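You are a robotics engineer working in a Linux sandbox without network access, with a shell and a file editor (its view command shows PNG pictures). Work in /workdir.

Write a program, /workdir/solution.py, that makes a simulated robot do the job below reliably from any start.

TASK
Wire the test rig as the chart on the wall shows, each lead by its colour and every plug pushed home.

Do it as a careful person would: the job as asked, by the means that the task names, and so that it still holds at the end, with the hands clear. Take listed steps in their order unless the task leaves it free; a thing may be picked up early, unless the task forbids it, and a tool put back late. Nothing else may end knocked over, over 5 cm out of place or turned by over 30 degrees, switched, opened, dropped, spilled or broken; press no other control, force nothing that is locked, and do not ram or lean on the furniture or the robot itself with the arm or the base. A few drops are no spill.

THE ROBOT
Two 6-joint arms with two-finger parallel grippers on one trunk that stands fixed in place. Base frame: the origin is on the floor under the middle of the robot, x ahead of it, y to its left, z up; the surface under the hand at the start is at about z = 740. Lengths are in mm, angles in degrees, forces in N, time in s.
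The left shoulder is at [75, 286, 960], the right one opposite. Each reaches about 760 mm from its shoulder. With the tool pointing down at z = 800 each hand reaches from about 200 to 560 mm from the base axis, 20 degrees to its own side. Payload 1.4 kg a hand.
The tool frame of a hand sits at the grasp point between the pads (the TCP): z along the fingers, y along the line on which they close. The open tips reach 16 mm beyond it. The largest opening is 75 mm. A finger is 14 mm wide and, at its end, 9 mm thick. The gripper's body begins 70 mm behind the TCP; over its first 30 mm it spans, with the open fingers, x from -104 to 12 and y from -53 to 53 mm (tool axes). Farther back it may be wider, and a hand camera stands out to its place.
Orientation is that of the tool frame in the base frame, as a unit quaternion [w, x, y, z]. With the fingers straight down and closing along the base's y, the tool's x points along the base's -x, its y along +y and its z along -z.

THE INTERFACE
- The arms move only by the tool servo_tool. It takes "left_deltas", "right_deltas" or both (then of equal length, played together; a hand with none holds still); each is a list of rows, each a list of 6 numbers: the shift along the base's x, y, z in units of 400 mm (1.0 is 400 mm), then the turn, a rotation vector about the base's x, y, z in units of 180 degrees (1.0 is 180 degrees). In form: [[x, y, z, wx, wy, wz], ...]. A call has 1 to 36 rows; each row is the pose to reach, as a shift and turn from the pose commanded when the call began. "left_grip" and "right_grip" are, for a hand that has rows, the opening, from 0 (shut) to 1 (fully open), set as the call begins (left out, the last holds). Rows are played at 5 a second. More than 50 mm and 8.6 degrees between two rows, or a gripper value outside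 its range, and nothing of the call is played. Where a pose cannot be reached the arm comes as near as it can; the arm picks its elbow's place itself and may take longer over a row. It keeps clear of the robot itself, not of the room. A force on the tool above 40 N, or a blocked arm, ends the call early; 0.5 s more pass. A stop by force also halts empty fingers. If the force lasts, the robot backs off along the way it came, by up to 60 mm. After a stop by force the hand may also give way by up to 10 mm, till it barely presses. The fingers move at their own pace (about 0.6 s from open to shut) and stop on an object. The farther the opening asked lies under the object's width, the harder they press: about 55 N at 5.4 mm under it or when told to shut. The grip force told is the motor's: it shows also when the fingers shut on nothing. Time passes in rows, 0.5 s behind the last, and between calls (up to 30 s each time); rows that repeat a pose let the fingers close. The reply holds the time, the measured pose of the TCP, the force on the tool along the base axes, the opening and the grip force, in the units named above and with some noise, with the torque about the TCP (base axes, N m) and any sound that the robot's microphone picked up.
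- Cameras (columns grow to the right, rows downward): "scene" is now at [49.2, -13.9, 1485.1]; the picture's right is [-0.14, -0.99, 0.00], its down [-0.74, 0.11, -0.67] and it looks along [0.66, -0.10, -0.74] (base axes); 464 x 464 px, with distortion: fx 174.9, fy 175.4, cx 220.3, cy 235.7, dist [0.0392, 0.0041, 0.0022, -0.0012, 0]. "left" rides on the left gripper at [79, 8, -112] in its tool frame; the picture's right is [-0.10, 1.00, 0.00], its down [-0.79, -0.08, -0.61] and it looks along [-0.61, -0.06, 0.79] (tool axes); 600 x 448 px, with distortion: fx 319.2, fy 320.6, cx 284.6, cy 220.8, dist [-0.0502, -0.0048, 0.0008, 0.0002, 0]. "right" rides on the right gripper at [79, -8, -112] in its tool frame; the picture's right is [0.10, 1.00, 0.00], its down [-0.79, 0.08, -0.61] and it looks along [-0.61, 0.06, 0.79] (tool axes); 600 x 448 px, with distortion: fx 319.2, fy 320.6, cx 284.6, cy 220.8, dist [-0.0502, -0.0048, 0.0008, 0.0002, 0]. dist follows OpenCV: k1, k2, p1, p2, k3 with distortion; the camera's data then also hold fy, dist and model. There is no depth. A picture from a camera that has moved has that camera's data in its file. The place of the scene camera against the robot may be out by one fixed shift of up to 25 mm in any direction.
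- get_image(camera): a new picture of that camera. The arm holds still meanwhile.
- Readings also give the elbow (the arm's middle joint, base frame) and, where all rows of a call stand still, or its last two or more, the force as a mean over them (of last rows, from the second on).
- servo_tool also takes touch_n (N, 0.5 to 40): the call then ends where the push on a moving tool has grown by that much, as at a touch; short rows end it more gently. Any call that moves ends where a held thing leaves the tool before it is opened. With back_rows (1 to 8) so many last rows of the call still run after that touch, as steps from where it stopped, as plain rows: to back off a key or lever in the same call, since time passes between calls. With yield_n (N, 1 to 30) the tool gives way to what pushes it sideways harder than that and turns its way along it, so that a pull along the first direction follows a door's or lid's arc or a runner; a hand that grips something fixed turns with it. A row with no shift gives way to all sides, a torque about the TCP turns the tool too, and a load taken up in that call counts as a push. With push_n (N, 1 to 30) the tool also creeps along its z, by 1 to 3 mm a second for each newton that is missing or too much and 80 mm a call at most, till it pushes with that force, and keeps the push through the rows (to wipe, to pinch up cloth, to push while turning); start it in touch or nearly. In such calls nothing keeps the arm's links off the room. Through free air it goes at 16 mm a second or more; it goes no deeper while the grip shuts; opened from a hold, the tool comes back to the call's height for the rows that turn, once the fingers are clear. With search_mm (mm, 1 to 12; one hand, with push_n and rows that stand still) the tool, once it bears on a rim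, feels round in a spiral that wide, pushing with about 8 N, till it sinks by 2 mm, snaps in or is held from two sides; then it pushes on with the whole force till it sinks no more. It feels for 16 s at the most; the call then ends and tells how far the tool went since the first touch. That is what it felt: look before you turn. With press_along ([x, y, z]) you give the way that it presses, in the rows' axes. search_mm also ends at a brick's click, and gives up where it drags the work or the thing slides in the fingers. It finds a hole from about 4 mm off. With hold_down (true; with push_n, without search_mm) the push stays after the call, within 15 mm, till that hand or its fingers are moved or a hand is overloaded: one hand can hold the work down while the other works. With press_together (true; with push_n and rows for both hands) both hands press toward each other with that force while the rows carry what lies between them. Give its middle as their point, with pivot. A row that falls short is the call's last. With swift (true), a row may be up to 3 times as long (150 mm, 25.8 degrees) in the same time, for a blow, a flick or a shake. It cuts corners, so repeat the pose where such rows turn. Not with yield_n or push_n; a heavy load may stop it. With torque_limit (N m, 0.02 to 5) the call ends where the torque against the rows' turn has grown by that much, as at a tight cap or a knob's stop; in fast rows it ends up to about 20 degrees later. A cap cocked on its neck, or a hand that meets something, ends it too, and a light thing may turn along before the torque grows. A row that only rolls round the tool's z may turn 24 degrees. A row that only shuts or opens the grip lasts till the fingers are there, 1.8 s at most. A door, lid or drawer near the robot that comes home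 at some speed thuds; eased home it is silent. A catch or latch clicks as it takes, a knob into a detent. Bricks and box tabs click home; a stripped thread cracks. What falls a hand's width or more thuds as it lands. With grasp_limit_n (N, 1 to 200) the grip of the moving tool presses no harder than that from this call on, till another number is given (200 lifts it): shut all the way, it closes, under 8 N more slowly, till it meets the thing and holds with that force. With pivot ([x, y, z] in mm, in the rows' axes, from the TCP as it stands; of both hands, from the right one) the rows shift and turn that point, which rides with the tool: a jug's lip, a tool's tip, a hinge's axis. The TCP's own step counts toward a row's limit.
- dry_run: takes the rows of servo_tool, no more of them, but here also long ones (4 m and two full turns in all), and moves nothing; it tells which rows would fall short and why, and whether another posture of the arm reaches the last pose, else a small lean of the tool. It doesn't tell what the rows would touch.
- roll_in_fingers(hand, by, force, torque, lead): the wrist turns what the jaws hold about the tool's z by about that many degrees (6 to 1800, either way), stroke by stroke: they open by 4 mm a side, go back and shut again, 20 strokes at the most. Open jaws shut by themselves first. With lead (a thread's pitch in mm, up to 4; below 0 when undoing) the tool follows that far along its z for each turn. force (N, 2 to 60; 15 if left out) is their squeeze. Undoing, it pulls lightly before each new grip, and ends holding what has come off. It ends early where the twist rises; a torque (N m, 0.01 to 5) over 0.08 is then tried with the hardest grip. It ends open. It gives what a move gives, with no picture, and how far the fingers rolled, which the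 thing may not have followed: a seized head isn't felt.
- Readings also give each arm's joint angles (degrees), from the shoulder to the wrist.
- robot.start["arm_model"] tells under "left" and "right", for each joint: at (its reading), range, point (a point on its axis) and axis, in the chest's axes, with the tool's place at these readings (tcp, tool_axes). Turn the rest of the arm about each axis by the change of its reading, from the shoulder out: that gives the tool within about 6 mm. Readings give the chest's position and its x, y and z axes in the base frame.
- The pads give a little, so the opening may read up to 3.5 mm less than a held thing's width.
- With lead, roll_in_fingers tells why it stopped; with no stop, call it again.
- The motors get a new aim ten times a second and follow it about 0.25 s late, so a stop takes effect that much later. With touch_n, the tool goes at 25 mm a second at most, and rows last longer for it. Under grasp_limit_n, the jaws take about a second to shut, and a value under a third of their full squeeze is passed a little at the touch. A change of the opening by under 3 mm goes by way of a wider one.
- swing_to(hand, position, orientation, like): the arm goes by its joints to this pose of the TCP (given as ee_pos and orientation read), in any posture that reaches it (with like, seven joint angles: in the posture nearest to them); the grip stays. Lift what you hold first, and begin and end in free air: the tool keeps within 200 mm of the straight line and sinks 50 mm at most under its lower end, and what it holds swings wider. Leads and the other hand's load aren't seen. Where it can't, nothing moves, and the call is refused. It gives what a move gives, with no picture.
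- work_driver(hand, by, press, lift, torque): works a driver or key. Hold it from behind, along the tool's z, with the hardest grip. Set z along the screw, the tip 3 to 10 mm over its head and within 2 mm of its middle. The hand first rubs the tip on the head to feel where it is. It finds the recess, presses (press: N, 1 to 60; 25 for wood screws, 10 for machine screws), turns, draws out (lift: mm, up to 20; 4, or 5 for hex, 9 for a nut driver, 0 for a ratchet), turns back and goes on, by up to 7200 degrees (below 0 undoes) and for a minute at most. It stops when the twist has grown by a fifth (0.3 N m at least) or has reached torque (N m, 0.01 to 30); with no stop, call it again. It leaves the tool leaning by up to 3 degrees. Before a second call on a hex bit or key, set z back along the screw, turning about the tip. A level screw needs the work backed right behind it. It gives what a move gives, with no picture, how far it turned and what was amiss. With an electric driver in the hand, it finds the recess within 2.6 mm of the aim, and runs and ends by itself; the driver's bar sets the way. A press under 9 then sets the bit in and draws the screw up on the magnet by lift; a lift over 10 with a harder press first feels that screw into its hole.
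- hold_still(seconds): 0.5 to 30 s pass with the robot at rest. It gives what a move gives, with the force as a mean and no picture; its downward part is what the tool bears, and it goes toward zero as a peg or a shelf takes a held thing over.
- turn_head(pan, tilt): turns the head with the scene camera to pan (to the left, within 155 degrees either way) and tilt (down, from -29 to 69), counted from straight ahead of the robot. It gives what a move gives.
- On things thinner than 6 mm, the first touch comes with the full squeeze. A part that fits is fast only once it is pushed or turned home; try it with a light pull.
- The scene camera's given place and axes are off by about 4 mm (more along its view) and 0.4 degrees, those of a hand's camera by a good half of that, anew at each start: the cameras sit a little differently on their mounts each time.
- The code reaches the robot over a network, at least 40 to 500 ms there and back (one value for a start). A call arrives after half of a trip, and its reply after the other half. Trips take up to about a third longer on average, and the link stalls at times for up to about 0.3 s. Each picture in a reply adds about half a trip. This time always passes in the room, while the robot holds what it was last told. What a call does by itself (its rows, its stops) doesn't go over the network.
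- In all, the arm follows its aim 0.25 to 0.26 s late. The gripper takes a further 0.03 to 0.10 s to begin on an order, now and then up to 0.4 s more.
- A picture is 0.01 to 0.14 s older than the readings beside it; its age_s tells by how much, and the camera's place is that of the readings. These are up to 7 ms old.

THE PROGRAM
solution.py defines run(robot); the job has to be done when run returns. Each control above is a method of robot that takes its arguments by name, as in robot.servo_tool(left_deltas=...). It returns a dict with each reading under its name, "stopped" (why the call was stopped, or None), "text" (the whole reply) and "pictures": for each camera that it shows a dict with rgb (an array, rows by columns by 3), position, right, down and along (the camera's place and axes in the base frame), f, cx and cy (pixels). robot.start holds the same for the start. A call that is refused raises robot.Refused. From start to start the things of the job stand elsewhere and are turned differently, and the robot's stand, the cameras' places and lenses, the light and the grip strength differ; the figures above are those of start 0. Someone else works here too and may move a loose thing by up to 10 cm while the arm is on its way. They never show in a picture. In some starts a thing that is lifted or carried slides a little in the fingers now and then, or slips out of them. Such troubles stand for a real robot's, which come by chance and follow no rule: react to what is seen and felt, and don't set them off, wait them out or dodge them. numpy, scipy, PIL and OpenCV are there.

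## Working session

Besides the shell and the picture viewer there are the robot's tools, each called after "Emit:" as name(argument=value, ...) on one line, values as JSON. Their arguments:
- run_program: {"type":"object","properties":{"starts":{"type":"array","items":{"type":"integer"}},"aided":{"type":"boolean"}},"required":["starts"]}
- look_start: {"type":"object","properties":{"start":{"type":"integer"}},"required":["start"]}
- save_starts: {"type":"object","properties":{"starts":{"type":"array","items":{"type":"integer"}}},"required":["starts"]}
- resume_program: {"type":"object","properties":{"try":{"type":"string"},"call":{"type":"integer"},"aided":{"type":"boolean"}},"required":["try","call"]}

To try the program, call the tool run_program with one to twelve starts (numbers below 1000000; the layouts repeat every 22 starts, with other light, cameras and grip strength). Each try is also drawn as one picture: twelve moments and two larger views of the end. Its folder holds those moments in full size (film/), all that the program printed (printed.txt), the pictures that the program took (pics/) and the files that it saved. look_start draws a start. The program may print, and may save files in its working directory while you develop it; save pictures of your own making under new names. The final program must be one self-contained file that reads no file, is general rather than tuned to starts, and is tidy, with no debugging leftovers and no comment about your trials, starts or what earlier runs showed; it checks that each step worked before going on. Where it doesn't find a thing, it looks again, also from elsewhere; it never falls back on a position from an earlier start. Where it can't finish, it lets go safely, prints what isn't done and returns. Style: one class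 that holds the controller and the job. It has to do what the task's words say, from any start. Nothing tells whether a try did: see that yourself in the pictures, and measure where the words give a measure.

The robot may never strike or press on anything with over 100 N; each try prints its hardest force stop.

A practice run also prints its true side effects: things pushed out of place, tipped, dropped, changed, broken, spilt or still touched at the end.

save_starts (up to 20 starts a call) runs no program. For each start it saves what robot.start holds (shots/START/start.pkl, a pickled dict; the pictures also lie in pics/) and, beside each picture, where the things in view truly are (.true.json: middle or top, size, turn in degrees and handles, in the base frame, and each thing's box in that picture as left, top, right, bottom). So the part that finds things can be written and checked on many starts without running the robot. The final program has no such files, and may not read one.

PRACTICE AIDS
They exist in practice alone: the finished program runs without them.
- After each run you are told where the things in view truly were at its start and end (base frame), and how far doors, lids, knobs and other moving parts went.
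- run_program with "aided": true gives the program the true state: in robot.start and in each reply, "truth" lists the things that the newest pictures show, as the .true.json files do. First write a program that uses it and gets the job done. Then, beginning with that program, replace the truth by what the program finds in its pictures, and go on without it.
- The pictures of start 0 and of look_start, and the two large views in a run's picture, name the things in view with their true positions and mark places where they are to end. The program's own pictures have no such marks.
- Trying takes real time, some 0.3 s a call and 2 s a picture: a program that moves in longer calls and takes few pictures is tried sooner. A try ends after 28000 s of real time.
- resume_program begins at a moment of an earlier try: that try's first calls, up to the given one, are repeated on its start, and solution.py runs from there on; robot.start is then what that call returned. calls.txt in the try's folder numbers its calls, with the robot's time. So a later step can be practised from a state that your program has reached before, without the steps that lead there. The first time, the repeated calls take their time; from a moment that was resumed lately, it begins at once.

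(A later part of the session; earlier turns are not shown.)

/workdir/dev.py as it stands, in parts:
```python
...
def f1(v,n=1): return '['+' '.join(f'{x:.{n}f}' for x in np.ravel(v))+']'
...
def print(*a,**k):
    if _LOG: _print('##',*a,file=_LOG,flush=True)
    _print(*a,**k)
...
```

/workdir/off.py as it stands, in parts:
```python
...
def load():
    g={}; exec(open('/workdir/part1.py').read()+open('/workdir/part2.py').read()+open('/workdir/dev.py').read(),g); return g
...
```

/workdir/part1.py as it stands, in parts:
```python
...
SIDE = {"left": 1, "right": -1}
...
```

```bash
cd /workdir; cat > t46.py <<'E'
from off import *
globals().update(load())
from scipy.optimize import least_squares
d=pickle.load(open('runs/026_start0/dry.pkl','rb'))
B=[r for r in d if r[4] and 'body' in r[4][1] and abs(r[3][0])<330]
P=np.array([r[1] for r in B]); X=np.array([r[4][2] for r in B]); S=np.array([SIDE[r[0]] for r in B])
# solids: list of rings
def solid(rings,n=8):
    R=[np.array([(x,y,z) for x in np.linspace(lo,hi,6) for y in np.linspace(-h,h,4)]) for z,lo,hi,h in rings]
    return np.vstack([a+(b-a)*s for a,b in zip(R,R[1:]) for s in np.linspace(0,1,n)])
def need(p):
    X0,z0,z1,m=150,p[0],p[1],p[2]
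    pts=[]
    for s in (1,-1):
        A=solid([(15,-6,6,18),(-15,-33,7,p[3]),(-50,p[4],8,p[5]),(-70,p[6],10,p[7])])
        Bd=solid([(p[8],p[9],p[10],p[11]),(p[12],p[9],p[10],p[11])])
        C=solid([(p[13],p[14],p[15],p[16]),(p[17],p[18],p[19],p[16])])+(0,8*s,0)
        D=solid([(-100,p[20],p[21],p[22]),(-190,p[20],p[21],p[22])])
        pts.append(np.vstack([A,Bd,C,D]))
    pts=np.where(S[:,None,None]>0,pts[0],pts[1])
    W=np.einsum('nij,nkj->nki',P[:,:3,:3],pts)+P[:,None,:3,3]
    dz=np.maximum(np.maximum(z0-W[...,2],W[...,2]-z1),0)
    n=X0+np.sqrt(np.maximum(m*m-dz*dz,0))-W[...,0]-np.maximum(dz-m,0)*6
    return n.max(1),n.argmax(1)
p0=np.array([795,851,15, 23,-90,38,-100,38, -70,-70,-14,53,-100, -100,0,98,20,-125,0,98, -35,35,35.])
n,a=need(p0); print(np.percentile(X-n,[1,5,25,50,75,95,99]))
r=least_squares(lambda p:np.r_[need(p)[0]-X,(p-p0)*.15],p0,loss='soft_l1',f_scale=2,diff_step=None,x_scale=5,max_nfev=60)
print(r.x); n,a=need(r.x); print(np.percentile(X-n,[1,5,25,50,75,95,99]))
for i in np.argsort(-abs(X-n))[:25]: print(B[i][0],f1(B[i][3],0),X[i],round(n[i]),a[i])
E
python t46.py
```

```text
[-80.59 -46.47  -5.86  -0.76   2.48   9.6   12.31]
[ 797.53  850.2    15.5    33.93  -96.2    39.92  -99.06   33.43  -64.05  -70.24  -18.37   52.16 -109.26 -114.17    0.38   89.89   -8.94 -124.43    0.05   99.17  -35.
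   13.68   30.68]
[-28.11  -3.11  -1.17  -0.07   1.35   6.44  21.7 ]
right [125 840 28 40 11] 194.0 264 959
right [-191 840 6 35 -10] 240.0 195 335
left [-42 775 -15 9 16] 201.0 243 791
left [226 840 -11 37 0] 254.0 213 791
left [324 840 32 35 8] 236.0 196 239
right [-114 790 -4 17 0] 195.0 233 791
left [74 756 3 -2 -5] 175.0 208 788
right [8 840 49 41 -5] 210.0 242 788
left [-11 760 13 -7 -20] 178.0 208 788
left [309 790 13 10 -2] 222.0 193 551
right [-108 760 5 -6 19] 170.0 196 791
right [-246 756 14 1 5] 247.0 222 791
left [301 840 2 37 21] 257.0 234 791
left [292 790 18 7 -4] 215.0 195 551
right [-204 840 19 -3 19] 199.0 180 119
left [252 756 -1 -6 -0] 189.0 170 332
right [-61 756 11 -4 -13] 178.0 195 788
left [220 840 -12 -3 0] 195.0 178 164
right [105 840 48 40 -12] 214.0 231 788
right [115 775 26 12 -7] 267.0 251 788
right [-114 756 -32 43 11] 309.0 297 955
left [-76 756 23 44 -0] 314.0 303 952
left [155 756 27 44 0] 310.0 299 952
right [-288 840 -21 -14 -0] 191.0 181 20
right [-238 790 -12 -14 20] 186.0 176 188
```

```bash
cd /workdir; python - <<'E'
import json,glob
for n in range(22):
    f=glob.glob(f'shots/{n}/pics/*scene*.true.json')
    if not f: print(n,'none'); continue
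    T=json.load(open(f[0]))['things']
    o=[]
    for t in T:
        if t['name'].endswith('plug') and t['centre'][0]<250:
            m=[u for u in T if u['name']==t['name'] and u is not t]
            o.append((t['name'][:-5],[round(x) for x in t['centre'][:2]],round(t['yaw']+90),[round(x) for x in m[0]['centre'][:2]] if m else None))
        if t['name'].endswith('lead') and t['name'].startswith('purple') : o.append(('purple lead',[round(x) for x in t['centre'][:2]],[round(x) for x in t['size']]))
    print(n,o)
E
```

```text
Traceback (most recent call last):
  File "<stdin>", line 11, in <module>
KeyError: 'size'
```

```bash
cd /workdir; python - <<'E'
import json,glob
for n in range(22):
    f=glob.glob(f'shots/{n}/pics/*scene*.true.json')
    if not f: print(n,'none'); continue
    T=json.load(open(f[0]))['things']
    o=[]
    for t in T:
        if t['name'].endswith('plug') and t['centre'][0]<250:
            m=[u for u in T if u['name']==t['name'] and u is not t]
            o.append((t['name'][:-5],[round(x) for x in t['centre'][:2]],round(t['yaw']+90),[round(x) for x in m[0]['centre'][:2]] if m else None))
        if t['name']=='purple lead' : o.append(('purple lead',[round(x) for x in t['centre'][:2]]))
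    print(n,o)
print(T[:3])
E
```

```text
0 [('purple lead', [457, -314])]
1 [('red', [233, 380], 90, [233, 30]), ('red', [233, 30], -90, [233, 380]), ('purple lead', [439, -228])]
2 [('red', [249, -52], 267, [268, 297]), ('purple lead', [443, -307])]
3 [('purple lead', [410, -365])]
4 [('green', [248, -166], 99, [306, -514]), ('purple lead', [445, -332])]
5 [('red', [242, -81], 267, [260, 268]), ('green', [246, -164], 88, [235, -517]), ('green', [235, -517], 268, [246, -164]), ('purple lead', [401, -375])]
6 [('red', [210, 263], 89, [204, -87]), ('red', [204, -87], 269, [210, 263]), ('green', [196, -181], 95, [226, -533]), ('green', [226, -533], -85, [196, -181]), ('purple lead', [380, -396])]
7 [('purple lead', [299, -208])]
8 [('red', [239, 161], 100, [300, -183]), ('purple lead', [408, -302])]
9 [('purple lead', [432, -261])]
10 [('red', [248, 359], 91, [251, 9]), ('green', [245, -104], 81, [189, -453]), ('green', [189, -453], 261, [245, -104]), ('purple lead', [388, -287])]
11 [('red', [243, -12], -81, None), ('green', [188, -99], 98, [237, -448]), ('green', [237, -448], -82, [188, -99]), ('purple lead', [351, -270])]
12 [('purple lead', [451, -184])]
13 [('red', [224, 214], 88, [210, -136]), ('red', [210, -136], 268, [224, 214]), ('purple lead', [372, -332])]
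14 [('red', [211, 349], 86, [186, 1]), ('red', [186, 1], 266, [211, 349]), ('green', [228, -93], 94, [252, -446]), ('purple lead', [351, -294])]
15 [('red', [238, -23], 261, [292, 322]), ('purple lead', [431, -269])]
16 [('red', [219, 259], 86, [194, -90]), ('red', [194, -90], 266, [219, 259]), ('green', [243, -167], 86, None), ('purple lead', [382, -319])]
17 [('purple lead', [453, -335])]
18 [('green', [244, -150], 98, [295, -499]), ('purple lead', [397, -291])]
19 [('red', [244, 363], 84, [210, 15]), ('red', [210, 15], 264, [244, 363]), ('green', [248, -84], 81, [189, -432]), ('green', [189, -432], 261, [248, -84]), ('purple lead', [355, -250])]
20 [('red', [230, 19], 266, [252, 368]), ('yellow', [204, 262], 87, [184, -90]), ('yellow', [184, -90], 267, [204, 262]), ('green', [226, -422], 265, [254, -70]), ('purple lead', [407, -185])]
21 [('purple lead', [469, -232])]
[{'name': 'red lead', 'centre': [344.0, 160.0, 743.0], 'corners': [[339.0, 6.0, 746.0], [339.0, 6.0, 746.0], [350.0, 314.0, 746.0], [350.0, 314.0, 746.0]], 'top_z': 746.0, 'box': [109, 269, 204, 280]}, {'name': 'red plug', 'centre': [350.0, 335.0, 746.0], 'size': [13.0, 13.0, 46.0], 'yaw': -2.0, 'tilt': 90, 'foot_top_z': [740.0, 753.0], 'box': [94, 277, 110, 282]}, {'name': 'red plug', 'centre': [338.0, -15.0, 746.0], 'size': [13.0, 13.0, 46.0], 'yaw': 178.0, 'tilt': 90, 'foot_top_z': [740.0, 753.0], 'box': [204, 268, 217, 272]}]
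```

```bash
cd /workdir; for s in 6 11 14; do echo "== $s"; grep -E '!!|##' runs/024_start$s/log.txt | cut -c1-260 | head -24; done; cat lg.sh; cat t34.py
```

```text
== 6
   !! ["left hand out of reach, approached as far as the arm can: row 5 (row 5: the arm would meet the robot's body; short by 4.0 mm and 0.0 degrees)"]
## red plug for BATTERY: the arm was stopped: out of reach
   !! ["left hand out of reach, approached as far as the arm can: row 4 (row 4: the arm would meet the robot's body; short by 4.0 mm and 0.0 degrees)"]
## red plug for BATTERY: the arm was stopped: out of reach
   !! ["left hand out of reach, approached as far as the arm can: row 4 (row 4: the arm would meet the robot's body; short by 5.0 mm and 0.0 degrees)"]
## red plug for POWER: the arm was stopped: out of reach
   !! ["left hand out of reach, approached as far as the arm can: row 4 (row 4: the arm would meet the robot's body; short by 9.0 mm and 0.0 degrees)"]
## red plug for POWER: the arm was stopped: out of reach
   !! ['right hand out of reach, approached as far as the arm can: row 10 (row 10: joint 4 at its end (1 is at the shoulder); short by 36.0 mm and 8.0 degrees)']
## While pushing: the arm was stopped: out of reach
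## green plug for D: the arm was stopped: stopped in row 22 (right hand): the arm was blocked (arm near the robot's body); the commanded pose is now the measured one
## The arm's command could not be reset: it found no way there; nothing moved
## green plug for D: the arm was stopped: stopped in row 24 (right hand): the arm was blocked (arm near the robot's body); the commanded pose is now the measured one
   !! ["left hand out of reach, approached as far as the arm can: row 4 (row 4: the arm would meet the robot's body; short by 7.0 mm and 0.0 degrees)"]
## red plug for BATTERY: the arm was stopped: out of reach
   !! ["left hand out of reach, approached as far as the arm can: row 1 (row 1: the arm would meet the robot's body; short by 3.0 mm and 1.0 degrees)"]
## red plug for BATTERY: the arm was stopped: out of reach
## red plug for POWER: the arm was stopped: stopped in row 19 (left hand): the arm was blocked (arm near the robot's body); the commanded pose is now the measured one
   !! ["left hand out of reach, approached as far as the arm can: row 3 (row 3: the arm would meet the robot's body; short by 13.0 mm and 0.0 degrees)"]
## red plug for POWER: the arm was stopped: out of reach
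## The arm's command could not be reset: it found no way there; nothing moved
## green plug for D: the arm was stopped: stopped in row 23 (right hand): the arm was blocked (arm near the robot's body); the commanded pose is now the measured one
   !! ["right hand out of reach, approached as far as the arm can: row 3 (row 3: the arm would meet the robot's body; short by 10.0 mm and 1.0 degrees)"]
## green plug for D: the arm was stopped: out of reach
== 11
## red plug for BATTERY: the arm was stopped: stopped in row 22 (left hand): the arm was blocked (arm near the robot's body); the commanded pose is now the measured one
## red plug for BATTERY: the arm was stopped: stopped in row 22 (left hand): the arm was blocked (arm near the robot's body); the commanded pose is now the measured one
## green plug for D: the arm was stopped: stopped in row 21 (right hand): the arm was blocked (arm near the robot's body); the commanded pose is now the measured one
   !! ["right hand out of reach, approached as far as the arm can: row 2 (row 2: the arm would meet the robot's body; short by 5.0 mm and 5.0 degrees)"]
## green plug for D: the arm was stopped: out of reach
   !! ["left hand out of reach, approached as far as the arm can: row 2 (row 2: the arm would meet the robot's body; short by 8.0 mm and 1.0 degrees)"]
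## red plug for BATTERY: the arm was stopped: out of reach
   !! ["left hand out of reach, approached as far as the arm can: row 2 (row 2: the arm would meet the robot's body; short by 8.0 mm and 1.0 degrees)"]
## red plug for BATTERY: the arm was stopped: out of reach
## The arm's command could not be reset: it found no way there; nothing moved
## green plug for D: the arm was stopped: stopped in row 21 (right hand): the arm was blocked (arm near the robot's body); the commanded pose is now the measured one
## The arm's command could not be reset: it found no way there; nothing moved
## green plug for D: the arm was stopped: stopped in row 21 (right hand): the arm was blocked (arm near the robot's body); the commanded pose is now the measured one
## Not done: the red plug is not home in BATTERY
## Not done: the green plug is not home in D
## clock 899.8 calls 408 pics 125 real 1113
== 14
   !! ["left hand out of reach, approached as far as the arm can: row 27 (row 27: the arm would meet the robot's body; short by 6.0 mm and 0.0 degrees)"]
## red plug for BATTERY: the arm was stopped: out of reach
   !! ["left hand out of reach, approached as far as the arm can: row 22 (row 22: the arm would meet the robot's body; short by 6.0 mm and 0.0 degrees)"]
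## red plug for BATTERY: the arm was stopped: out of reach
## The arm's command could not be reset: it found no way there; nothing moved
## red plug for POWER: the arm was stopped: stopped in row 19 (left hand): the arm was blocked (arm near the robot's body); the commanded pose is now the measured one
## red plug for POWER: the arm was stopped: stopped in row 17 (left hand): the arm was blocked (arm near the robot's body); the commanded pose is now the measured one
   !! ["right hand out of reach, approached as far as the arm can: row 3 (row 3: the arm would meet the robot's body; short by 5.0 mm and 0.0 degrees)"]
## green plug for D: the arm was stopped: out of reach
   !! ["left hand out of reach, approached as far as the arm can: row 3 (row 3: the arm would meet the robot's body; short by 8.0 mm and 0.0 degrees)"]
## red plug for BATTERY: the arm was stopped: out of reach
   !! ["left hand out of reach, approached as far as the arm can: row 2 (row 2: the arm would meet the robot's body; short by 4.0 mm and 0.0 degrees)"]
## red plug for BATTERY: the arm was stopped: out of reach
## red plug for POWER: the arm was stopped: stopped in row 16 (left hand): the arm was blocked (arm near the robot's body); the commanded pose is now the measured one
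## red plug for POWER: the arm was stopped: stopped in row 17 (left hand): the arm was blocked (arm near the robot's body); the commanded pose is now the measured one
## Not done: the red plug is not home in BATTERY
## Not done: the red plug is not home in POWER
## clock 904.2 calls 370 pics 111 real 1080
#!/bin/bash
# lg.sh RUN from to : the log between two pictures
awk -F'/' -v a=$2 -v b=$3 '{split($2,p," "); if ($0 ~ /^ *[0-9]+\//) k=p[1]+0; if (k>=a && k<=b) print}' runs/$1/log.txt | cut -c1-${4:-140}
# every stop: where the hand and the elbow were, and where it was going
from off import *
import re
g=load(); globals().update(g)
def ypl(G): return f"yaw {np.degrees(np.arctan2(-G[0,1],G[1,1])):.0f} lean {np.degrees(np.arctan2(G[0,2]*G[1,1]-G[1,2]*G[0,1],-G[2,2])):.0f}"
def R(q): w,x,y,z=q; return Rotation.from_quat([x,y,z,w]).as_matrix()
for run in sys.argv[1:]:
    L=pickle.load(open(f'runs/{run}/rec.pkl','rb')); pic=-1; prev=None
    for i,(n,k,r) in enumerate(L):
        pic+=n=='get_image'
        if n=='servo_tool' and (r['stopped'] or 'out of reach' in r['text']):
            h='left' if 'left_deltas' in k else 'right'; D=np.array(k[h+'_deltas'])*np.repeat([400,180],3); d=D[-1]
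            why=r['stopped'][10:80].split(';')[0] if r['stopped'] else [l for l in r['text'].split('\n') if 'out of reach' in l][0][:90]
            why=re.sub(r'the arm was blocked|\((left|right) hand\)','',why)
            print(run[9:],i,pic,h[0],len(D),why,'| from',f1(prev[h+'_ee_pos'],0),ypl(R(prev[h+'_orientation'])),'to',f1(prev[h+'_ee_pos']+d[:3],0),ypl(pose(turn=d[3:])[:3,:3]@R(prev[h+'_orientation'])),'| at',f1(r[h+'_ee_pos'],0),ypl(R(r[h+'_orientation'])),'q',f1(r[h+'_joint angles'],0))
        if 'left_ee_pos' in r: prev=r
```

```bash
cd /workdir; python t34.py 024_start11 024_start14 024_start6 | cut -c1-250
```

```text
11 132 43 l 25  row 22 :  (arm near the robot's body) | from [284 311 921] yaw 1 lean -4 to [184 331 805] yaw 100 lean 15 | at [191 328 840] yaw 99 lean 15 q [-11 -10 0 147 54 106 88]
11 140 45 l 25  row 22 :  (arm near the robot's body) | from [284 312 924] yaw 1 lean -4 to [183 328 808] yaw 101 lean 15 | at [190 328 842] yaw 99 lean 15 q [-11 -10 0 147 55 106 88]
11 302 91 r 25  row 21 :  (arm near the robot's body) | from [285 -85 918] yaw -3 lean -2 to [182 -103 805] yaw 96 lean 13 | at [192 -102 843] yaw 92 lean 13 q [51 6 0 130 41 73 -39]
11 306 91 r 16 right hand out of reach, approached as far as the arm can: row 2 (row 2: the arm would mee | from [191 -102 843] yaw 92 lean 13 to [195 -79 906] yaw 33 lean -15 | at [191 -100 846] yaw 89 lean 11 q [52 7 0 128 43 74 -36]
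11 318 94 l 8 left hand out of reach, approached as far as the arm can: row 2 (row 2: the arm would meet | from [206 291 807] yaw 109 lean 14 to [202 291 773] yaw 109 lean 13 | at [206 291 806] yaw 109 lean 14 q [-1 0 0 148 47 100 107]
11 328 97 l 8 left hand out of reach, approached as far as the arm can: row 2 (row 2: the arm would meet | from [205 292 808] yaw 109 lean 14 to [201 292 773] yaw 110 lean 13 | at [204 292 806] yaw 110 lean 14 q [-2 -0 0 149 47 100 107]
11 338 99 r 25  row 21 :  (arm near the robot's body) | from [284 -83 918] yaw -3 lean -2 to [187 -102 805] yaw 96 lean 14 | at [190 -102 842] yaw 93 lean 13 q [51 6 0 130 41 73 -40]
11 345 101 r 25  row 21 :  (arm near the robot's body) | from [287 -83 919] yaw -3 lean -2 to [185 -99 807] yaw 96 lean 13 | at [192 -100 842] yaw 94 lean 13 q [52 6 0 130 41 73 -41]
14 128 42 l 29 left hand out of reach, approached as far as the arm can: row 27 (row 27: the arm would me | from [222 345 909] yaw 3 lean -12 to [212 338 798] yaw 86 lean 46 | at [210 338 805] yaw 86 lean 45 q [18 -0 0 156 39 133 110]
14 134 43 l 24 left hand out of reach, approached as far as the arm can: row 22 (row 22: the arm would me | from [222 348 909] yaw 37 lean -14 to [208 340 798] yaw 86 lean 46 | at [210 338 806] yaw 86 lean 45 q [19 -0 0 156 39 133 110]
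14 142 45 l 22  row 19 :  (arm near the robot's body) | from [287 71 920] yaw 2 lean -4 to [183 14 799] yaw -95 lean 13 | at [189 17 842] yaw -92 lean 13 q [60 20 0 114 42 73 -29]
14 149 47 l 20  row 17 :  (arm near the robot's body) | from [287 71 922] yaw 3 lean -4 to [182 15 804] yaw -92 lean 13 | at [190 18 843] yaw -89 lean 13 q [60 19 0 114 41 73 -27]
14 280 84 r 10 right hand out of reach, approached as far as the arm can: row 3 (row 3: the arm would mee | from [222 -92 807] yaw 80 lean 47 to [222 -95 776] yaw 78 lean 47 | at [224 -93 802] yaw 79 lean 46 q [40 -2 0 165 -24 63 -30]
14 318 94 l 9 left hand out of reach, approached as far as the arm can: row 3 (row 3: the arm would meet | from [210 343 802] yaw 87 lean 14 to [213 343 767] yaw 88 lean 13 | at [210 343 796] yaw 87 lean 13 q [-17 -8 0 158 28 103 70]
14 326 96 l 11 left hand out of reach, approached as far as the arm can: row 2 (row 2: the arm would meet | from [208 338 802] yaw 86 lean 35 to [210 342 763] yaw 87 lean 34 | at [208 338 800] yaw 86 lean 35 q [8 -7 0 159 33 124 95]
14 334 98 l 20  row 16 :  (arm near the robot's body) | from [289 71 920] yaw 2 lean -4 to [182 16 801] yaw -94 lean 12 | at [192 22 847] yaw -84 lean 10 q [59 20 0 113 44 74 -23]
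14 342 100 l 20  row 17 :  (arm near the robot's body) | from [285 72 919] yaw 2 lean -4 to [181 16 800] yaw -94 lean 12 | at [190 21 844] yaw -87 lean 11 q [60 20 0 113 43 74 -26]
6 207 60 l 9 left hand out of reach, approached as far as the arm can: row 5 (row 5: the arm would meet | from [213 254 807] yaw 87 lean 15 to [207 250 770] yaw 88 lean 14 | at [210 251 782] yaw 88 lean 14 q [16 2 0 154 34 103 104]
6 217 63 l 9 left hand out of reach, approached as far as the arm can: row 4 (row 4: the arm would meet | from [211 252 808] yaw 87 lean 15 to [206 247 771] yaw 87 lean 14 | at [209 249 791] yaw 87 lean 15 q [17 -0 0 153 37 103 104]
6 227 66 l 7 left hand out of reach, approached as far as the arm can: row 4 (row 4: the arm would meet | from [192 -107 816] yaw -95 lean 20 to [193 -110 780] yaw -93 lean 19 | at [192 -109 787] yaw -94 lean 20 q [65 45 0 88 37 66 -24]
6 237 69 l 6 left hand out of reach, approached as far as the arm can: row 4 (row 4: the arm would meet | from [193 -106 814] yaw -94 lean 20 to [192 -109 780] yaw -94 lean 20 | at [193 -108 787] yaw -94 lean 20 q [65 44 0 89 36 66 -24]
6 397 111 r 18 right hand out of reach, approached as far as the arm can: row 10 (row 10: joint 4 at its  | from [425 -359 782] yaw 0 lean 63 to [427 -360 782] yaw -0 lean 63 | at [428 -358 785] yaw 0 lean 64 q [-13 32 0 158 -73 80 -8]
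6 419 116 r 25  row 22 :  (arm near the robot's body) | from [294 -182 916] yaw 3 lean -2 to [195 -178 805] yaw 100 lean 14 | at [199 -181 837] yaw 99 lean 14 q [38 -5 0 143 43 74 -60]
6 427 118 r 25  row 24 :  (arm near the robot's body) | from [294 -183 918] yaw 2 lean -1 to [193 -178 802] yaw 101 lean 14 | at [197 -182 820] yaw 99 lean 14 q [38 -2 0 145 38 74 -61]
6 438 121 l 9 left hand out of reach, approached as far as the arm can: row 4 (row 4: the arm would meet | from [211 250 806] yaw 88 lean 15 to [207 251 770] yaw 88 lean 14 | at [209 251 790] yaw 88 lean 15 q [16 -1 0 153 36 103 105]
6 450 125 l 5 left hand out of reach, approached as far as the arm can: row 1 (row 1: the arm would meet | from [210 254 768] yaw 88 lean 15 to [209 253 756] yaw 87 lean 14 | at [210 254 768] yaw 88 lean 15 q [15 5 0 155 28 103 103]
6 458 127 l 22  row 19 :  (arm near the robot's body) | from [285 -59 919] yaw -2 lean 1 to [187 -109 807] yaw -95 lean 20 | at [193 -107 844] yaw -92 lean 19 q [68 35 0 90 40 76 -20]
6 468 130 l 7 left hand out of reach, approached as far as the arm can: row 3 (row 3: the arm would meet | from [192 -109 814] yaw -95 lean 20 to [191 -113 778] yaw -93 lean 19 | at [192 -110 804] yaw -95 lean 20 q [65 43 0 88 39 66 -24]
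6 478 132 r 25  row 23 :  (arm near the robot's body) | from [291 -182 915] yaw 3 lean -2 to [196 -180 803] yaw 99 lean 14 | at [196 -182 822] yaw 99 lean 14 q [38 -2 0 145 38 74 -60]
6 487 135 r 8 right hand out of reach, approached as far as the arm can: row 3 (row 3: the arm would mee | from [202 -176 810] yaw 95 lean 15 to [203 -174 775] yaw 97 lean 15 | at [204 -174 804] yaw 96 lean 15 q [38 1 0 147 30 74 -57]
```

```bash
cd /workdir; cat > t46.py <<'E'
from off import *
globals().update(load())
from scipy.optimize import least_squares
d=pickle.load(open('runs/026_start0/dry.pkl','rb'))
B=[r for r in d if r[4] and 'body' in r[4][1] and abs(r[3][0])<330]
P=np.array([r[1] for r in B]); X=np.array([r[4][2] for r in B]); S=np.array([SIDE[r[0]] for r in B])
def solid(rings,n=4):
    R=[np.array([(x,y,z) for x in np.linspace(lo,hi,5) for y in (-h,0,h)]) for z,lo,hi,h in rings]
    return np.vstack([np.linspace(a,b,n).reshape(-1,3) for a,b in zip(R,R[1:])])
def shape(p):
    return [[(15,-6,6,18),(-15,-33,7,p[3]),(-35,p[23],7,p[24]),(-50,p[4],8,p[5]),(-70,p[6],10,p[7])],
            [(p[8],p[9],p[10],p[11]),(p[12],p[9],p[10],p[11])],
            [(p[13],p[14],p[15],p[16]),(p[17],p[18],p[19],p[16])],
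            [(-100,p[20],p[21],p[22]),(-190,p[20],p[21],p[22])]]
def need(p):
    X0,z0,z1,m=150,p[0],p[1],p[2]
    pts=np.vstack([solid(s) for s in shape(p)])
    W=np.einsum('nij,kj->nki',P[:,:3,:3],pts)+P[:,None,:3,3]
    dz=np.maximum(np.maximum(z0-W[...,2],W[...,2]-z1),0)
    n=X0+np.sqrt(np.maximum(m*m-dz*dz,0))-W[...,0]-np.maximum(dz-m,0)*6
    return n.max(1),n.argmax(1)
p0=np.array([797,850,15, 24,-94,39,-100,36, -65,-70,-18,52,-109, -112,0,92,18,-125,0,99, -35,20,31., -60,36])
n,a=need(p0); print(np.percentile(X-n,[1,5,25,50,75,95,99]))
r=least_squares(lambda p:np.r_[need(p)[0]-X,(p-p0)*.3],p0,loss='soft_l1',f_scale=2,x_scale=5,max_nfev=80)
print(r.x); n,a=need(r.x); print(np.percentile(X-n,[1,5,25,50,75,95,99]))
for s in shape(np.round(r.x)): print([tuple(int(v) for v in t) for t in s])
for i in np.argsort(-(X-n))[:16]: print(B[i][0],f1(B[i][3],0),X[i],round(n[i]),a[i])
k=np.array([abs(r[3][2])>55 for r in B]); print(np.percentile((X-n)[k],[0,1,5,25,50,75,95,99,100]))
for i in np.argsort(-(X-n)*k)[:10]: print(B[i][0],f1(B[i][3],0),X[i],round(n[i]),a[i])
E
python t46.py
```

```text
[-51.92 -15.25  -2.29   0.75   2.66   9.81  18.27]
[ 795.48  851.82   15.27   34.09  -96.04   39.86  -99.79   34.84  -65.23  -71.25  -15.76   52.02 -117.6  -114.85    0.     93.5    -1.34 -124.61    1.4   100.21  -35.
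   13.16   29.39  -63.7    36.43]
[-30.57  -3.15  -1.22  -0.11   1.37  10.66  20.69]
[(15, -6, 6, 18), (-15, -33, 7, 34), (-35, -64, 7, 36), (-50, -96, 8, 40), (-70, -100, 10, 35)]
[(-65, -71, -16, 52), (-118, -71, -16, 52)]
[(-115, 0, 93, -1), (-125, 1, 100, -1)]
[(-100, -35, 13, 29), (-190, -35, 13, 29)]
left [324 840 32 35 8] 236.0 197 89
left [309 790 13 10 -2] 222.0 194 239
right [-191 840 6 35 -10] 240.0 213 312
right [-265 790 -12 12 21] 234.0 211 314
right [-246 756 14 1 5] 247.0 225 314
right [-266 756 -61 2 9] 241.0 220 314
left [292 790 18 7 -4] 215.0 195 239
left [252 756 -1 -6 -0] 189.0 169 147
right [-204 840 19 -3 19] 199.0 179 44
left [226 840 -11 37 0] 254.0 234 314
left [155 756 27 44 0] 310.0 291 354
left [113 765 35 7 -6] 260.0 241 312
left [-76 756 23 44 -0] 314.0 295 354
right [-114 756 -32 43 11] 309.0 292 402
left [220 840 -12 -3 0] 195.0 178 57
left [157 756 60 21 -14] 268.0 252 357
[-11.08  -4.12  -3.16  -1.15   0.21   1.39   5.3   15.44  21.05]
right [-266 756 -61 2 9] 241.0 220 314
left [157 756 60 21 -14] 268.0 252 357
right [-213 756 -58 22 14] 271.0 255 359
right [-253 765 -57 42 -19] 259.0 244 359
right [-226 760 -58 20 -15] 236.0 221 359
right [-271 756 -58 23 -14] 239.0 224 359
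right [-240 756 -59 4 1] 228.0 214 314
left [257 756 61 40 -2] 257.0 244 299
right [-186 840 105 -8 18] 208.0 200 47
right [-40 810 120 4 12] 227.0 220 137
```

```bash
cd /workdir; cat > t47.py <<'E'
from off import *
globals().update(load())
d=pickle.load(open('runs/026_start0/dry.pkl','rb'))
B=[r for r in d if r[4] and 'body' in r[4][1] and abs(r[3][0])<330]
P=np.array([r[1] for r in B]); X=np.array([r[4][2] for r in B])
def solid(rings,n=4):
    R=[np.array([(x,y,z) for x in np.linspace(lo,hi,5) for y in (-h,0,h)]) for z,lo,hi,h in rings]
    return np.vstack([np.linspace(a,b,n).reshape(-1,3) for a,b in zip(R,R[1:])])
def need(shape):
    pts=np.vstack([solid(s) for s in shape])
    W=np.einsum('nij,kj->nki',P[:,:3,:3],pts)+P[:,None,:3,3]
    n=165.5-W[...,0]-np.maximum(abs(W[...,2]-824)-36,0)*3
    return n.max(1),n.argmax(1)
sh=[[(15,-6,6,18),(-12,-30,7,27),(-32,-51,7,35),(-50,-94,8,40),(-70,-100,10,37)],[(-65,-70,-16,52),(-115,-70,-16,52)],[(-106,60,88,15),(-126,-20,102,15)],[(-100,-35,15,30),(-190,-35,15,30)]]
n,a=need(sh); k=np.array([abs(r[3][2])>55 for r in B])
print(np.percentile((X-n)[k],[0,1,5,25,50,75,95,99,100]),np.percentile((X-n)[~k],[0,1,5,25,50,75,95,99,100]))
for i in np.argsort(-(X-n))[:14]: print(B[i][0],f1(B[i][3],0),X[i],round(n[i]),a[i])
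k=(X<200)&k; print(k.sum(),np.percentile((X-n)[k],[0,1,5,25,50,75,95,99,100]))
E
python t47.py
```

```text
[-18.9  -17.42 -15.28  -2.48   0.13   2.13   6.1    7.31  11.71] [-79.22 -70.71 -34.4   -9.26  -2.66  -0.3    1.94  15.03  20.23]
right [-204 840 19 -3 19] 199.0 179 14
left [220 840 -12 -3 0] 195.0 178 87
left [292 790 18 7 -4] 215.0 199 314
left [-76 756 23 44 -0] 314.0 299 356
right [-114 756 -32 43 11] 309.0 295 354
left [155 756 27 44 0] 310.0 296 356
right [-186 840 105 -8 18] 208.0 196 47
right [-238 790 -12 -14 20] 186.0 176 57
right [-288 840 -21 -14 -0] 191.0 181 12
left [309 790 13 10 -2] 222.0 213 314
right [-253 775 -7 -5 5] 184.0 175 87
left [257 756 61 40 -2] 257.0 250 359
right [-282 840 124 -0 20] 206.0 199 47
right [-40 810 120 4 12] 227.0 220 137
52 [-18.9  -16.8   -3.78   0.45   2.24   4.57   6.66   7.1    7.21]
```

```bash
cd /workdir; cat runs/02[34]_start*/log.txt | grep width | awk '{print $(NF-1)}' | sort -n | uniq -c | tr '\n' ';'; echo; cat runs/02[34]_start*/log.txt | grep ' with ' | sed 's/.*with//' | awk '{print $3,$4,$5}' | sort | uniq -c | sort -rn | head -20; ./lg.sh 024_start12 72 136 170
```

```text
      4 10.4;      1 10.5;      6 10.6;      3 10.7;      7 10.8;      6 10.9;      5 11.0;      8 11.1;      9 11.2;     10 11.3;      7 11.4;     10 11.5;      5 15.3;     11 15.4;     20 15.5;     33 15.6;     21 15.7;     21 15.8;      5 15.9;      1 16.0;
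     13 [10 -15 -1]
      5 [-10 -15 1]
      3 [0 0 0]
      3 [0 -15 0]
      3 [-20 -15 3]
      2 [8 -14 -13]
      1 [2 15 -12]
      1 [16 -27 -17]
      1 [0 15 0]
      1 [0 0 -12]
      1 [-2 -15 -12]
 248/ 72   at 0 [-104.8 -77.5 -35.3] 80 0.95 miss [-0.9 3.1 1.2]
 249/ 72   width 10.6 58.6
 252/ 73   rig 0.89 748 [0.0 0.0] [1.0 0.2 -0.8 0.1 0.0 -0.1]
 254/ 74   rig 0.89 641 [0.4 0.1 0.5 0.1 -0.1 -0.0]
 254/ 74   held 0.82 49 [-0.2 0.4 0.2]
 254/ 74   again [-6.0 0.2 -0.5]
 256/ 75   before [-5.1 1.5 1.1]
 260/ 75   push 0.0 [-0.3 -0.6 3.7] 
 263/ 75   trimmed [0.0 0.2 2.0] 
 264/ 75   push 3.5 [4.6 0.4 5.9] 
 265/ 75   push 3.5 [11.8 -0.9 -0.8] 
 266/ 75   heard snap
 266/ 75   push 17.5 [17.8 -1.0 -0.4] 
 267/ 75   push 3.5 [18.7 -0.6 0.1] 
 271/ 76   gap SOUND [(1.3, 0.76), (1.3, 0.75), (1.3, 0.75), (6.3, 0.52), (9.8, 0.38)] cover 0.99 rig 0.81 
 271/ 76   inspect SOUND [0 0 80] 0.81 304 [1.6 2.2 1.7 0.2 -0.5 0.3]
 271/ 76 ===== white CAMERA clock 566.5 real 822
 273/ 77 seen white [-49 -380] [('[-50 -379]', -72, np.float64(0.91))]
 273/ 77 turning white
## white plug for CAMERA: the white plug is out of reach
 277/ 78 ===== white CAMERA clock 576.4 real 831
 279/ 79 seen white [-50 -379] [('[-50 -378]', -71, np.float64(1.05)), ('[-164 -45]', 99, np.float64(0.85))]
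 279/ 79 turning white
## white plug for CAMERA: the white plug is out of reach
 283/ 80 ===== white USB clock 585.5 real 840
 285/ 81 seen white [-164 -45] [('[-163 -52]', 106, np.float64(1.06))]
 285/ 81 taking white right [0 -45 0]
 287/ 82   hover [-161.4 -46.8 -34.3] 106 1.04 0.88
 289/ 83   at 14 [-161.1 -47.1 -32.6] 107 0.78 miss [0.9 -2.2 12.7]
 291/ 84   at 0 [-161.2 -47.3 -32.5] 107 0.79 miss [0.9 0.7 0.1]
 292/ 84   width 15.6 58.2
 295/ 85   rig 0.9 725 [0.0 0.0] [1.2 0.4 -0.1 0.2 -0.1 -0.2]
 297/ 86   rig 0.91 569 [0.1 -0.2 0.2 0.0 -0.0 -0.0]
 297/ 86   held 0.81 63 [0.2 0.1 0.1]
 297/ 86   before [-4.7 0.6 1.4]
 298/ 86   push 0.0 [-0.1 0.0 4.4] T[533 -131 785] -89.0 91
 298/ 86   trimmed [-0.1 0.0 4.4] T[533 -131 785] -89.0 91
 299/ 86   push 3.5 [1.7 -0.9 5.7] T[535 -130 787] -89.0 91
 300/ 86   push 3.5 [5.6 -1.0 1.0] T[538 -130 782] -89.0 89
 301/ 86   heard snap
 301/ 86   push 17.5 [10.7 -0.6 1.1] T[543 -130 782] -89.0 89
 302/ 86   push 3.5 [11.5 -0.4 1.2] T[543 -130 782] -89.0 90
 306/ 87   gap USB [(0.3, 0.67), (0.4, 0.65), (0.4, 0.63), (7.2, 0.45), (10.6, 0.41)] cover 0.86 rig 0.63 T[543 -130 782] -89.0 90
 306/ 87   inspect USB [0 0 80] 0.63 205 [2.1 1.3 3.3 0.2 -0.6 0.2]
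 306/ 87 ===== green SERVO clock 634.2 real 893
 308/ 88 seen green [-217 -418] [('[-218 -417]', -92, np.float64(1.12))]
 308/ 88 taking green right [0 -45 0]
 310/ 89   hover [-221.0 -416.1 -35.2] -91 1.1 0.89
 312/ 90   at 14 [-220.9 -415.5 -34.1] -91 0.81 miss [0.7 -1.6 13.3]
 314/ 91   at 0 [-220.9 -414.9 -34.5] -91 0.87 miss [-1.1 -2.8 0.5]
 315/ 91   width 15.9 57.7
 318/ 92   rig 0.82 725 [0.0 -1.0] [0.6 -0.2 -1.4 -0.0 0.1 -0.2]
 320/ 93   rig 0.93 599 [0.2 -0.4 0.1 -0.0 -0.0 0.0]
 320/ 93   held 0.68 53 [0.2 2.0 -0.8]
 320/ 93   before [-5.3 -1.2 3.0]
 322/ 93   push 0.0 [-2.1 -1.7 1.3] T[532 -261 781] -90.0 90
 323/ 93   trimmed [-2.2 -0.0 1.2] T[532 -259 781] -90.0 90
 324/ 93   push 3.5 [-0.2 0.5 2.3] T[535 -259 782] -90.0 90
 325/ 93   push 3.5 [6.0 0.8 1.6] T[541 -258 782] -89.0 90
 326/ 93   heard snap
 326/ 93   push 17.5 [11.1 0.7 1.5] T[545 -258 782] -89.0 90
 327/ 93   push 3.5 [11.6 0.4 1.7] T[545 -258 782] -89.0 90
 331/ 94   gap SERVO [(0.4, 0.56), (0.5, 0.56), (0.6, 0.63), (5.7, 0.41), (10.2, 0.4)] cover 0.97 rig 0.77 T[545 -258 782] -90.0 90
 331/ 94   inspect SERVO [0 0 80] 0.77 259 [1.1 1.0 1.6 0.1 -0.3 0.2]
 331/ 94 ===== green D clock 687.2 real 947
 333/ 95 seen green [-210 -66] [('[-208 -52]', 67, np.float64(1.14))]
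 333/ 95 taking green right [0 -45 0]
 335/ 96   hover [-207.1 -48.1 -34.5] 65 1.1 0.93
 337/ 97   at 14 [-207.4 -48.1 -32.8] 66 0.94 miss [-0.1 0.7 10.3]
 339/ 98   at 0 [-207.1 -48.2 -32.6] 66 0.9 miss [0.3 -0.2 0.1]
 340/ 98   width 15.6 58.0
 343/ 99   rig 0.83 590 [0.0 0.0] [1.1 -0.4 0.3 0.1 -0.1 -0.3]
 345/100   rig 0.89 437 [-0.5 0.1 0.1 0.1 0.1 -0.1]
 345/100   held 0.81 70 [-0.5 -3.6 16.2]
 345/100   again [-6.5 -1.5 -10.0]
 347/101   before [-4.6 -0.5 1.1]
 348/101   push 0.0 [0.1 -1.1 4.4] T[529 -92 788] -90.0 108
 349/101   trimmed [1.1 0.2 5.0] T[530 -90 789] -90.0 108
 350/101   push 3.5 [3.9 -0.0 7.9] T[533 -90 792] -90.0 108
 351/101   push 3.5 [6.9 -0.7 -7.8] T[536 -90 777] -90.0 107
 352/101   push 17.5 [10.6 -0.4 -8.5] T[540 -90 776] -89.0 105
 353/101   push 24.5 [10.8 -0.2 -9.2] T[540 -90 776] -89.0 106
 354/101   push 3.5 [10.9 -0.4 -8.8] T[540 -90 776] -89.0 106
 356/102   rig 0.82 475 [0.2 2.2] [-0.2 0.6 -0.1 0.0 0.0 0.0]
 358/103   rig 0.87 445 [0.5 -0.8 0.4 -0.0 -0.1 -0.2]
 358/103   held 0.87 71 [-0.5 3.3 -14.8]
 358/103   again [-5.7 -0.8 11.6]
 360/104   before [-4.3 -1.1 2.4]
 362/104   push 0.0 [0.0 -0.9 2.7] T[529 -91 784] -91.0 92
 364/104   trimmed [0.5 -0.3 2.4] T[530 -91 784] -90.0 92
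 365/104   push 3.5 [3.2 -0.7 4.5] T[533 -90 786] -90.0 92
 366/104   push 3.5 [10.0 -1.0 -0.4] T[539 -90 781] -90.0 91
 367/104   heard snap
 367/104   push 17.5 [16.5 -1.4 0.1] T[545 -90 781] -90.0 91
 368/104   push 3.5 [16.6 -1.3 0.3] T[545 -90 781] -90.0 92
 372/105   inspect D [0 0 80] 0.31 67 [-1.0 1.0 -0.5 -0.0 0.1 0.2]
 374/106   gap D [(0.6, 0.6), (0.6, 0.62), (0.6, 0.62), (2.8, 0.37), (11.8, 0.28)] cover 1.0 rig 0.66 T[545 -90 782] -90.0 91
 374/106   inspect D [0 0 -80] 0.66 137 [0.4 0.1 -0.0 0.1 -0.1 -0.1]
 374/106 ===== white CAMERA clock 779.1 real 1060
 376/107 seen white [-50 -378] [('[-54 -369]', -70, np.float64(0.85))]
 376/107 turning white
 378/108   with right hold [16 -27 -17] to [-120 -290] -40
 380/109   hover [-55.4 -367.0 -34.3] -68 1.02 0.72
 382/110   at 14 [-54.9 -367.0 -35.4] -68 0.69 miss [1.1 -1.0 21.2]
 384/111   at 0 [-55.1 -366.6 -35.9] -68 0.61 miss [2.7 0.2 14.6]
 386/112   at 12 [-54.5 -365.7 -35.8] -68 0.56 miss [2.1 0.1 14.8]
 388/113   at 0 [-55.2 -365.2 -36.1] -68 0.6 miss [3.4 0.6 12.7]
 390/114   at 12 [-55.1 -365.0 -35.8] -68 0.65 miss [3.3 0.0 12.3]
 392/115   at 0 [-55.8 -365.1 -36.8] -68 0.61 miss [4.0 0.5 11.0]
## white plug for CAMERA: the fingers did not get around the white plug
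 394/115 ===== white CAMERA clock 807.6 real 1117
 396/116 seen white [-54 -369] [('[-54 -368]', -73, np.float64(0.81))]
 396/116 taking white right [0 -45 0]
 398/117   hover [-55.6 -366.1 -34.3] -69 0.94 0.7
 400/118   at 14 [-55.3 -365.9 -33.8] -68 0.63 miss [-0.0 -1.1 11.0]
 402/119   at 0 [-56.0 -366.2 -34.1] -69 0.73 miss [-0.5 -0.5 -0.6]
 403/119   width 15.4 58.4
 406/120   rig 0.8 403 [0.8 -0.8] [0.2 1.0 -0.9 -0.1 0.1 0.3]
 408/121   rig 0.91 376 [-0.1 0.8 -0.2 0.1 0.0 0.1]
 408/121   held 0.78 64 [-0.1 1.1 0.6]
 408/121   again [-17.5 -29.8 -4.5]
 410/122   before [-16.6 -31.4 -4.7]
 415/122   push 0.0 [-4.1 -8.3 -0.4] T[534 -347 780] -92.0 86
 419/122   trimmed [-4.9 -1.8 -2.3] T[533 -343 779] -91.0 86
 420/122   push 3.5 [-4.5 -6.2 -1.4] T[535 -347 779] -92.0 86
 421/122   push 3.5 [-4.7 -8.9 -9.8] T[534 -347 772] -92.0 83
 423/123   rig 0.74 468 [-0.8 0.0] [0.2 -1.0 0.0 -0.1 -0.0 -0.1]
 425/124   rig 0.88 420 [-0.5 0.3 -0.3 0.0 0.1 -0.0]
 425/124   held 0.91 75 [-0.5 -0.1 0.5]
 425/124   again [-7.6 -6.1 -1.4]
 427/125   before [-7.4 -5.8 -1.5]
 432/125   push 0.0 [-4.4 -6.3 -0.3] T[534 -346 781] -92.0 88
 436/125   trimmed [-4.9 -1.5 -0.9] T[534 -344 780] -91.0 88
 437/125   push 3.5 [-4.2 -5.9 -0.4] T[535 -346 781] -92.0 88
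 438/125   push 3.5 [-4.7 -7.6 -5.9] T[535 -347 776] -93.0 85
 440/126   rig 0.77 493 [-0.8 0.0] [0.3 -0.8 -0.0 -0.1 -0.0 -0.1]
 442/127   rig 0.85 410 [-0.1 0.9 -0.3 -0.0 0.0 0.1]
 442/127   held 0.82 68 [-0.3 0.1 -0.3]
 442/127   again [-7.0 -6.0 -1.4]
 444/128   before [-7.7 -5.8 -2.3]
 449/128   push 0.0 [-4.6 -6.0 -3.1] T[534 -346 778] -92.0 87
 453/128   trimmed [-5.2 -0.1 -3.7] T[534 -343 778] -91.0 87
 454/128   push 3.5 [-4.9 -5.1 -3.3] T[535 -346 778] -92.0 87
 455/128   push 3.5 [-4.8 -6.8 -6.3] T[535 -347 776] -92.0 85
 457/129   rig 0.73 468 [0.0 0.0] [0.0 -0.3 -0.2 -0.1 0.0 -0.0]
 459/130   rig 0.86 415 [-0.1 0.4 -0.1 0.0 0.0 0.0]
 459/130   held 0.87 72 [-0.4 0.2 -0.2]
 459/130   again [-8.4 -5.9 -1.8]
 461/131   before [-6.9 -6.2 -2.5]
 466/131   push 0.0 [-4.4 -6.1 0.6] T[535 -346 781] -92.0 88
 470/131   trimmed [-4.4 -2.0 0.1] T[535 -344 781] -91.0 88
 471/131   push 3.5 [-4.8 -5.7 0.1] T[535 -346 781] -92.0 88
 472/131   push 3.5 [-4.9 -7.0 -6.5] T[535 -347 776] -92.0 86
 474/132   rig 0.75 484 [-0.5 0.2] [0.5 -0.7 0.1 -0.1 -0.1 -0.1]
 476/133   rig 0.76 365 [-0.3 1.0 -0.3 0.0 0.1 0.1]
 476/133   held 0.86 68 [-0.2 0.1 -0.7]
 476/133   again [-8.1 -5.1 -0.4]
 478/134   before [-7.6 -5.1 -1.2]
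 483/134   push 0.0 [-4.7 -4.1 -2.5] T[534 -345 778] -91.0 88
 487/134   trimmed [-6.0 0.2 -2.9] T[533 -342 778] -91.0 88
 488/134   push 3.5 [-5.3 -5.2 -2.5] T[535 -346 779] -92.0 88
 489/134   push 3.5 [-5.2 -7.1 -5.8] T[535 -346 776] -92.0 85
 491/135   rig 0.72 459 [-1.0 0.0] [0.0 -1.0 -0.2 -0.1 0.0 -0.1]
 493/136   rig 0.86 415 [-0.2 0.7 -0.1 0.0 0.0 0.1]
 493/136   held 0.86 69 [-0.4 0.1 -0.1]
 493/136   again [-6.7 -6.3 -0.3]
```

```bash
cd /workdir; cat t3.py; python t3.py 024_start12 "[77,107,111,120,121,127]"
```

```text
from off import *
from tools import mont
L=pickle.load(open(f'/workdir/runs/{sys.argv[1]}/rec.pkl','rb')); P=[(k['camera'],r) for n,k,r in L if n=='get_image']; ims=[]
for j in eval(sys.argv[2]):
    c,r=P[j]; i=cv2.imdecode(np.frombuffer(r['pictures'][c]['rgb'],np.uint8),1)[:,:,::-1]
    i=np.ascontiguousarray((255*((i if c=='scene' else i[::-1,::-1])[:448]/255)**.7).astype(np.uint8)); cv2.putText(i,str(j),(5,30),0,1,(0,255,255),2); ims.append(i)
cv2.imwrite('tmp/a.png',mont(ims,3 if len(ims)>4 else 2,0.7 if len(ims)>4 else 1))
```

View /workdir/tmp/a.png

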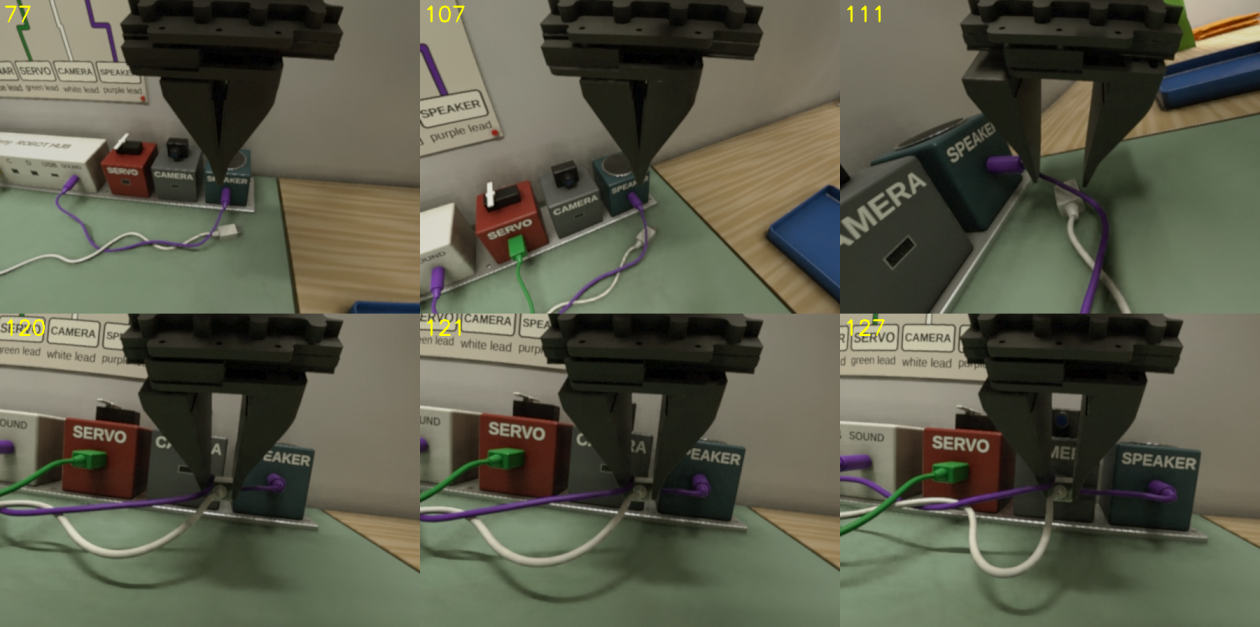

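```bash
cd /workdir; ./lg.sh 024_start7 92 116 170 | grep -v push; python t3.py 024_start7 "[103,104,105,106,107,108]"
```

```text
 322/ 92 seen purple [-204 -336] [('[-32 24]', -1, np.float64(1.09)), ('[-191 -237]', -112, np.float64(0.9))]
 322/ 92 turning purple
 324/ 93   with right hold [0 0 0] to [-120 -342] -40
 326/ 94   hover [-194.6 -243.4 -35.8] -111 1.08 0.84
 328/ 95   at 14 [-194.0 -243.7 -34.0] -111 0.79 miss [0.9 -1.9 12.1]
 330/ 96   at 0 [-194.6 -242.4 -34.1] -112 0.8 miss [0.8 -1.1 -1.6]
 331/ 96   width 11.0 56.9
 337/ 97 seen purple [-120 -342] [('[-122 -347]', -58, np.float64(1.12))]
 337/ 97 taking purple right [0 -45 0]
 339/ 98   hover [-121.0 -348.6 -36.4] -62 0.96 0.67
 341/ 99   at 14 [-121.6 -349.0 -35.0] -59 0.7 miss [-1.6 1.0 11.6]
 343/100   at 0 [-122.0 -349.7 -34.9] -58 0.88 miss [0.4 -0.6 0.0]
 344/100   width 11.1 56.8
 347/101   rig 0.78 341 [-0.5 -0.2] [-0.6 -0.8 -0.3 -0.1 0.1 -0.1]
 349/102   rig 0.74 275 [0.1 -0.0 -0.1 -0.0 -0.0 0.1]
 349/102   held 0.93 50 [0.0 -0.9 0.1]
 349/102   before [-5.3 0.6 2.7]
 352/102   trimmed [1.4 -0.3 3.3] 
 355/102   heard snap
 360/103   gap SPEAKER [(1.1, 0.71), (1.1, 0.71), (1.1, 0.71), (5.3, 0.42), (11.4, 0.34)] cover 1.0 rig 0.61 
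 360/103   inspect SPEAKER [0 0 80] 0.61 165 [-0.5 0.5 -0.2 0.0 0.1 0.1]
 360/103 ===== purple SOUND clock 888.8 real 1161
 362/104 seen purple [-33 -32] [('[-93 -81]', 33, np.float64(1.05))]
 362/104 taking purple right [0 -45 0]
## purple plug for SOUND: the purple plug is not where it was seen
 366/105 ===== purple SOUND clock 904.5 real 1177
 368/106 seen purple [-93 -81] [('[-97 -77]', 31, np.float64(0.75))]
 370/107 seen purple [-100 -110] [('[-97 -77]', 31, np.float64(0.75))]
 372/108 seen purple [-255 -110] [('[-93 -81]', 32, np.float64(0.86))]
 372/108 taking purple right [0 -45 0]
## purple plug for SOUND: the purple plug is not where it was seen
 376/109 ===== purple SOUND clock 924.2 real 1198
 378/110 seen purple [-93 -81] [('[-93 -81]', 33, np.float64(1.09))]
 378/110 turning purple
 380/111   with right hold [0 -15 0] to [-185 -150] 40
## purple plug for SOUND: the purple plug is not where it was seen
 384/112 ===== purple SOUND clock 942.7 real 1217
 386/113 seen purple [-93 -81] [('[-93 -81]', 31, np.float64(0.98))]
 386/113 taking purple right [0 -45 0]
## purple plug for SOUND: the purple plug is not where it was seen
 392/115   gap SPEAKER [(1.0, 0.63), (1.1, 0.58), (1.1, 0.58), (6.4, 0.52), (11.3, 0.41)] cover 1.0 rig 0.56 
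 392/115   inspect SPEAKER [0 0 80] 0.56 151 [-0.9 0.7 -0.2 -0.0 0.2 0.2]
 394/116   gap CAMERA [(1.2, 0.72), (1.2, 0.78), (1.2, 0.78), (1.5, 0.72), (11.7, 0.49)] cover 0.93 rig 0.65 T[493 -340 782] -91.0 89
 394/116   inspect CAMERA [0 0 80] 0.65 200 [-0.1 0.1 0.5 0.0 -0.0 0.0]
```

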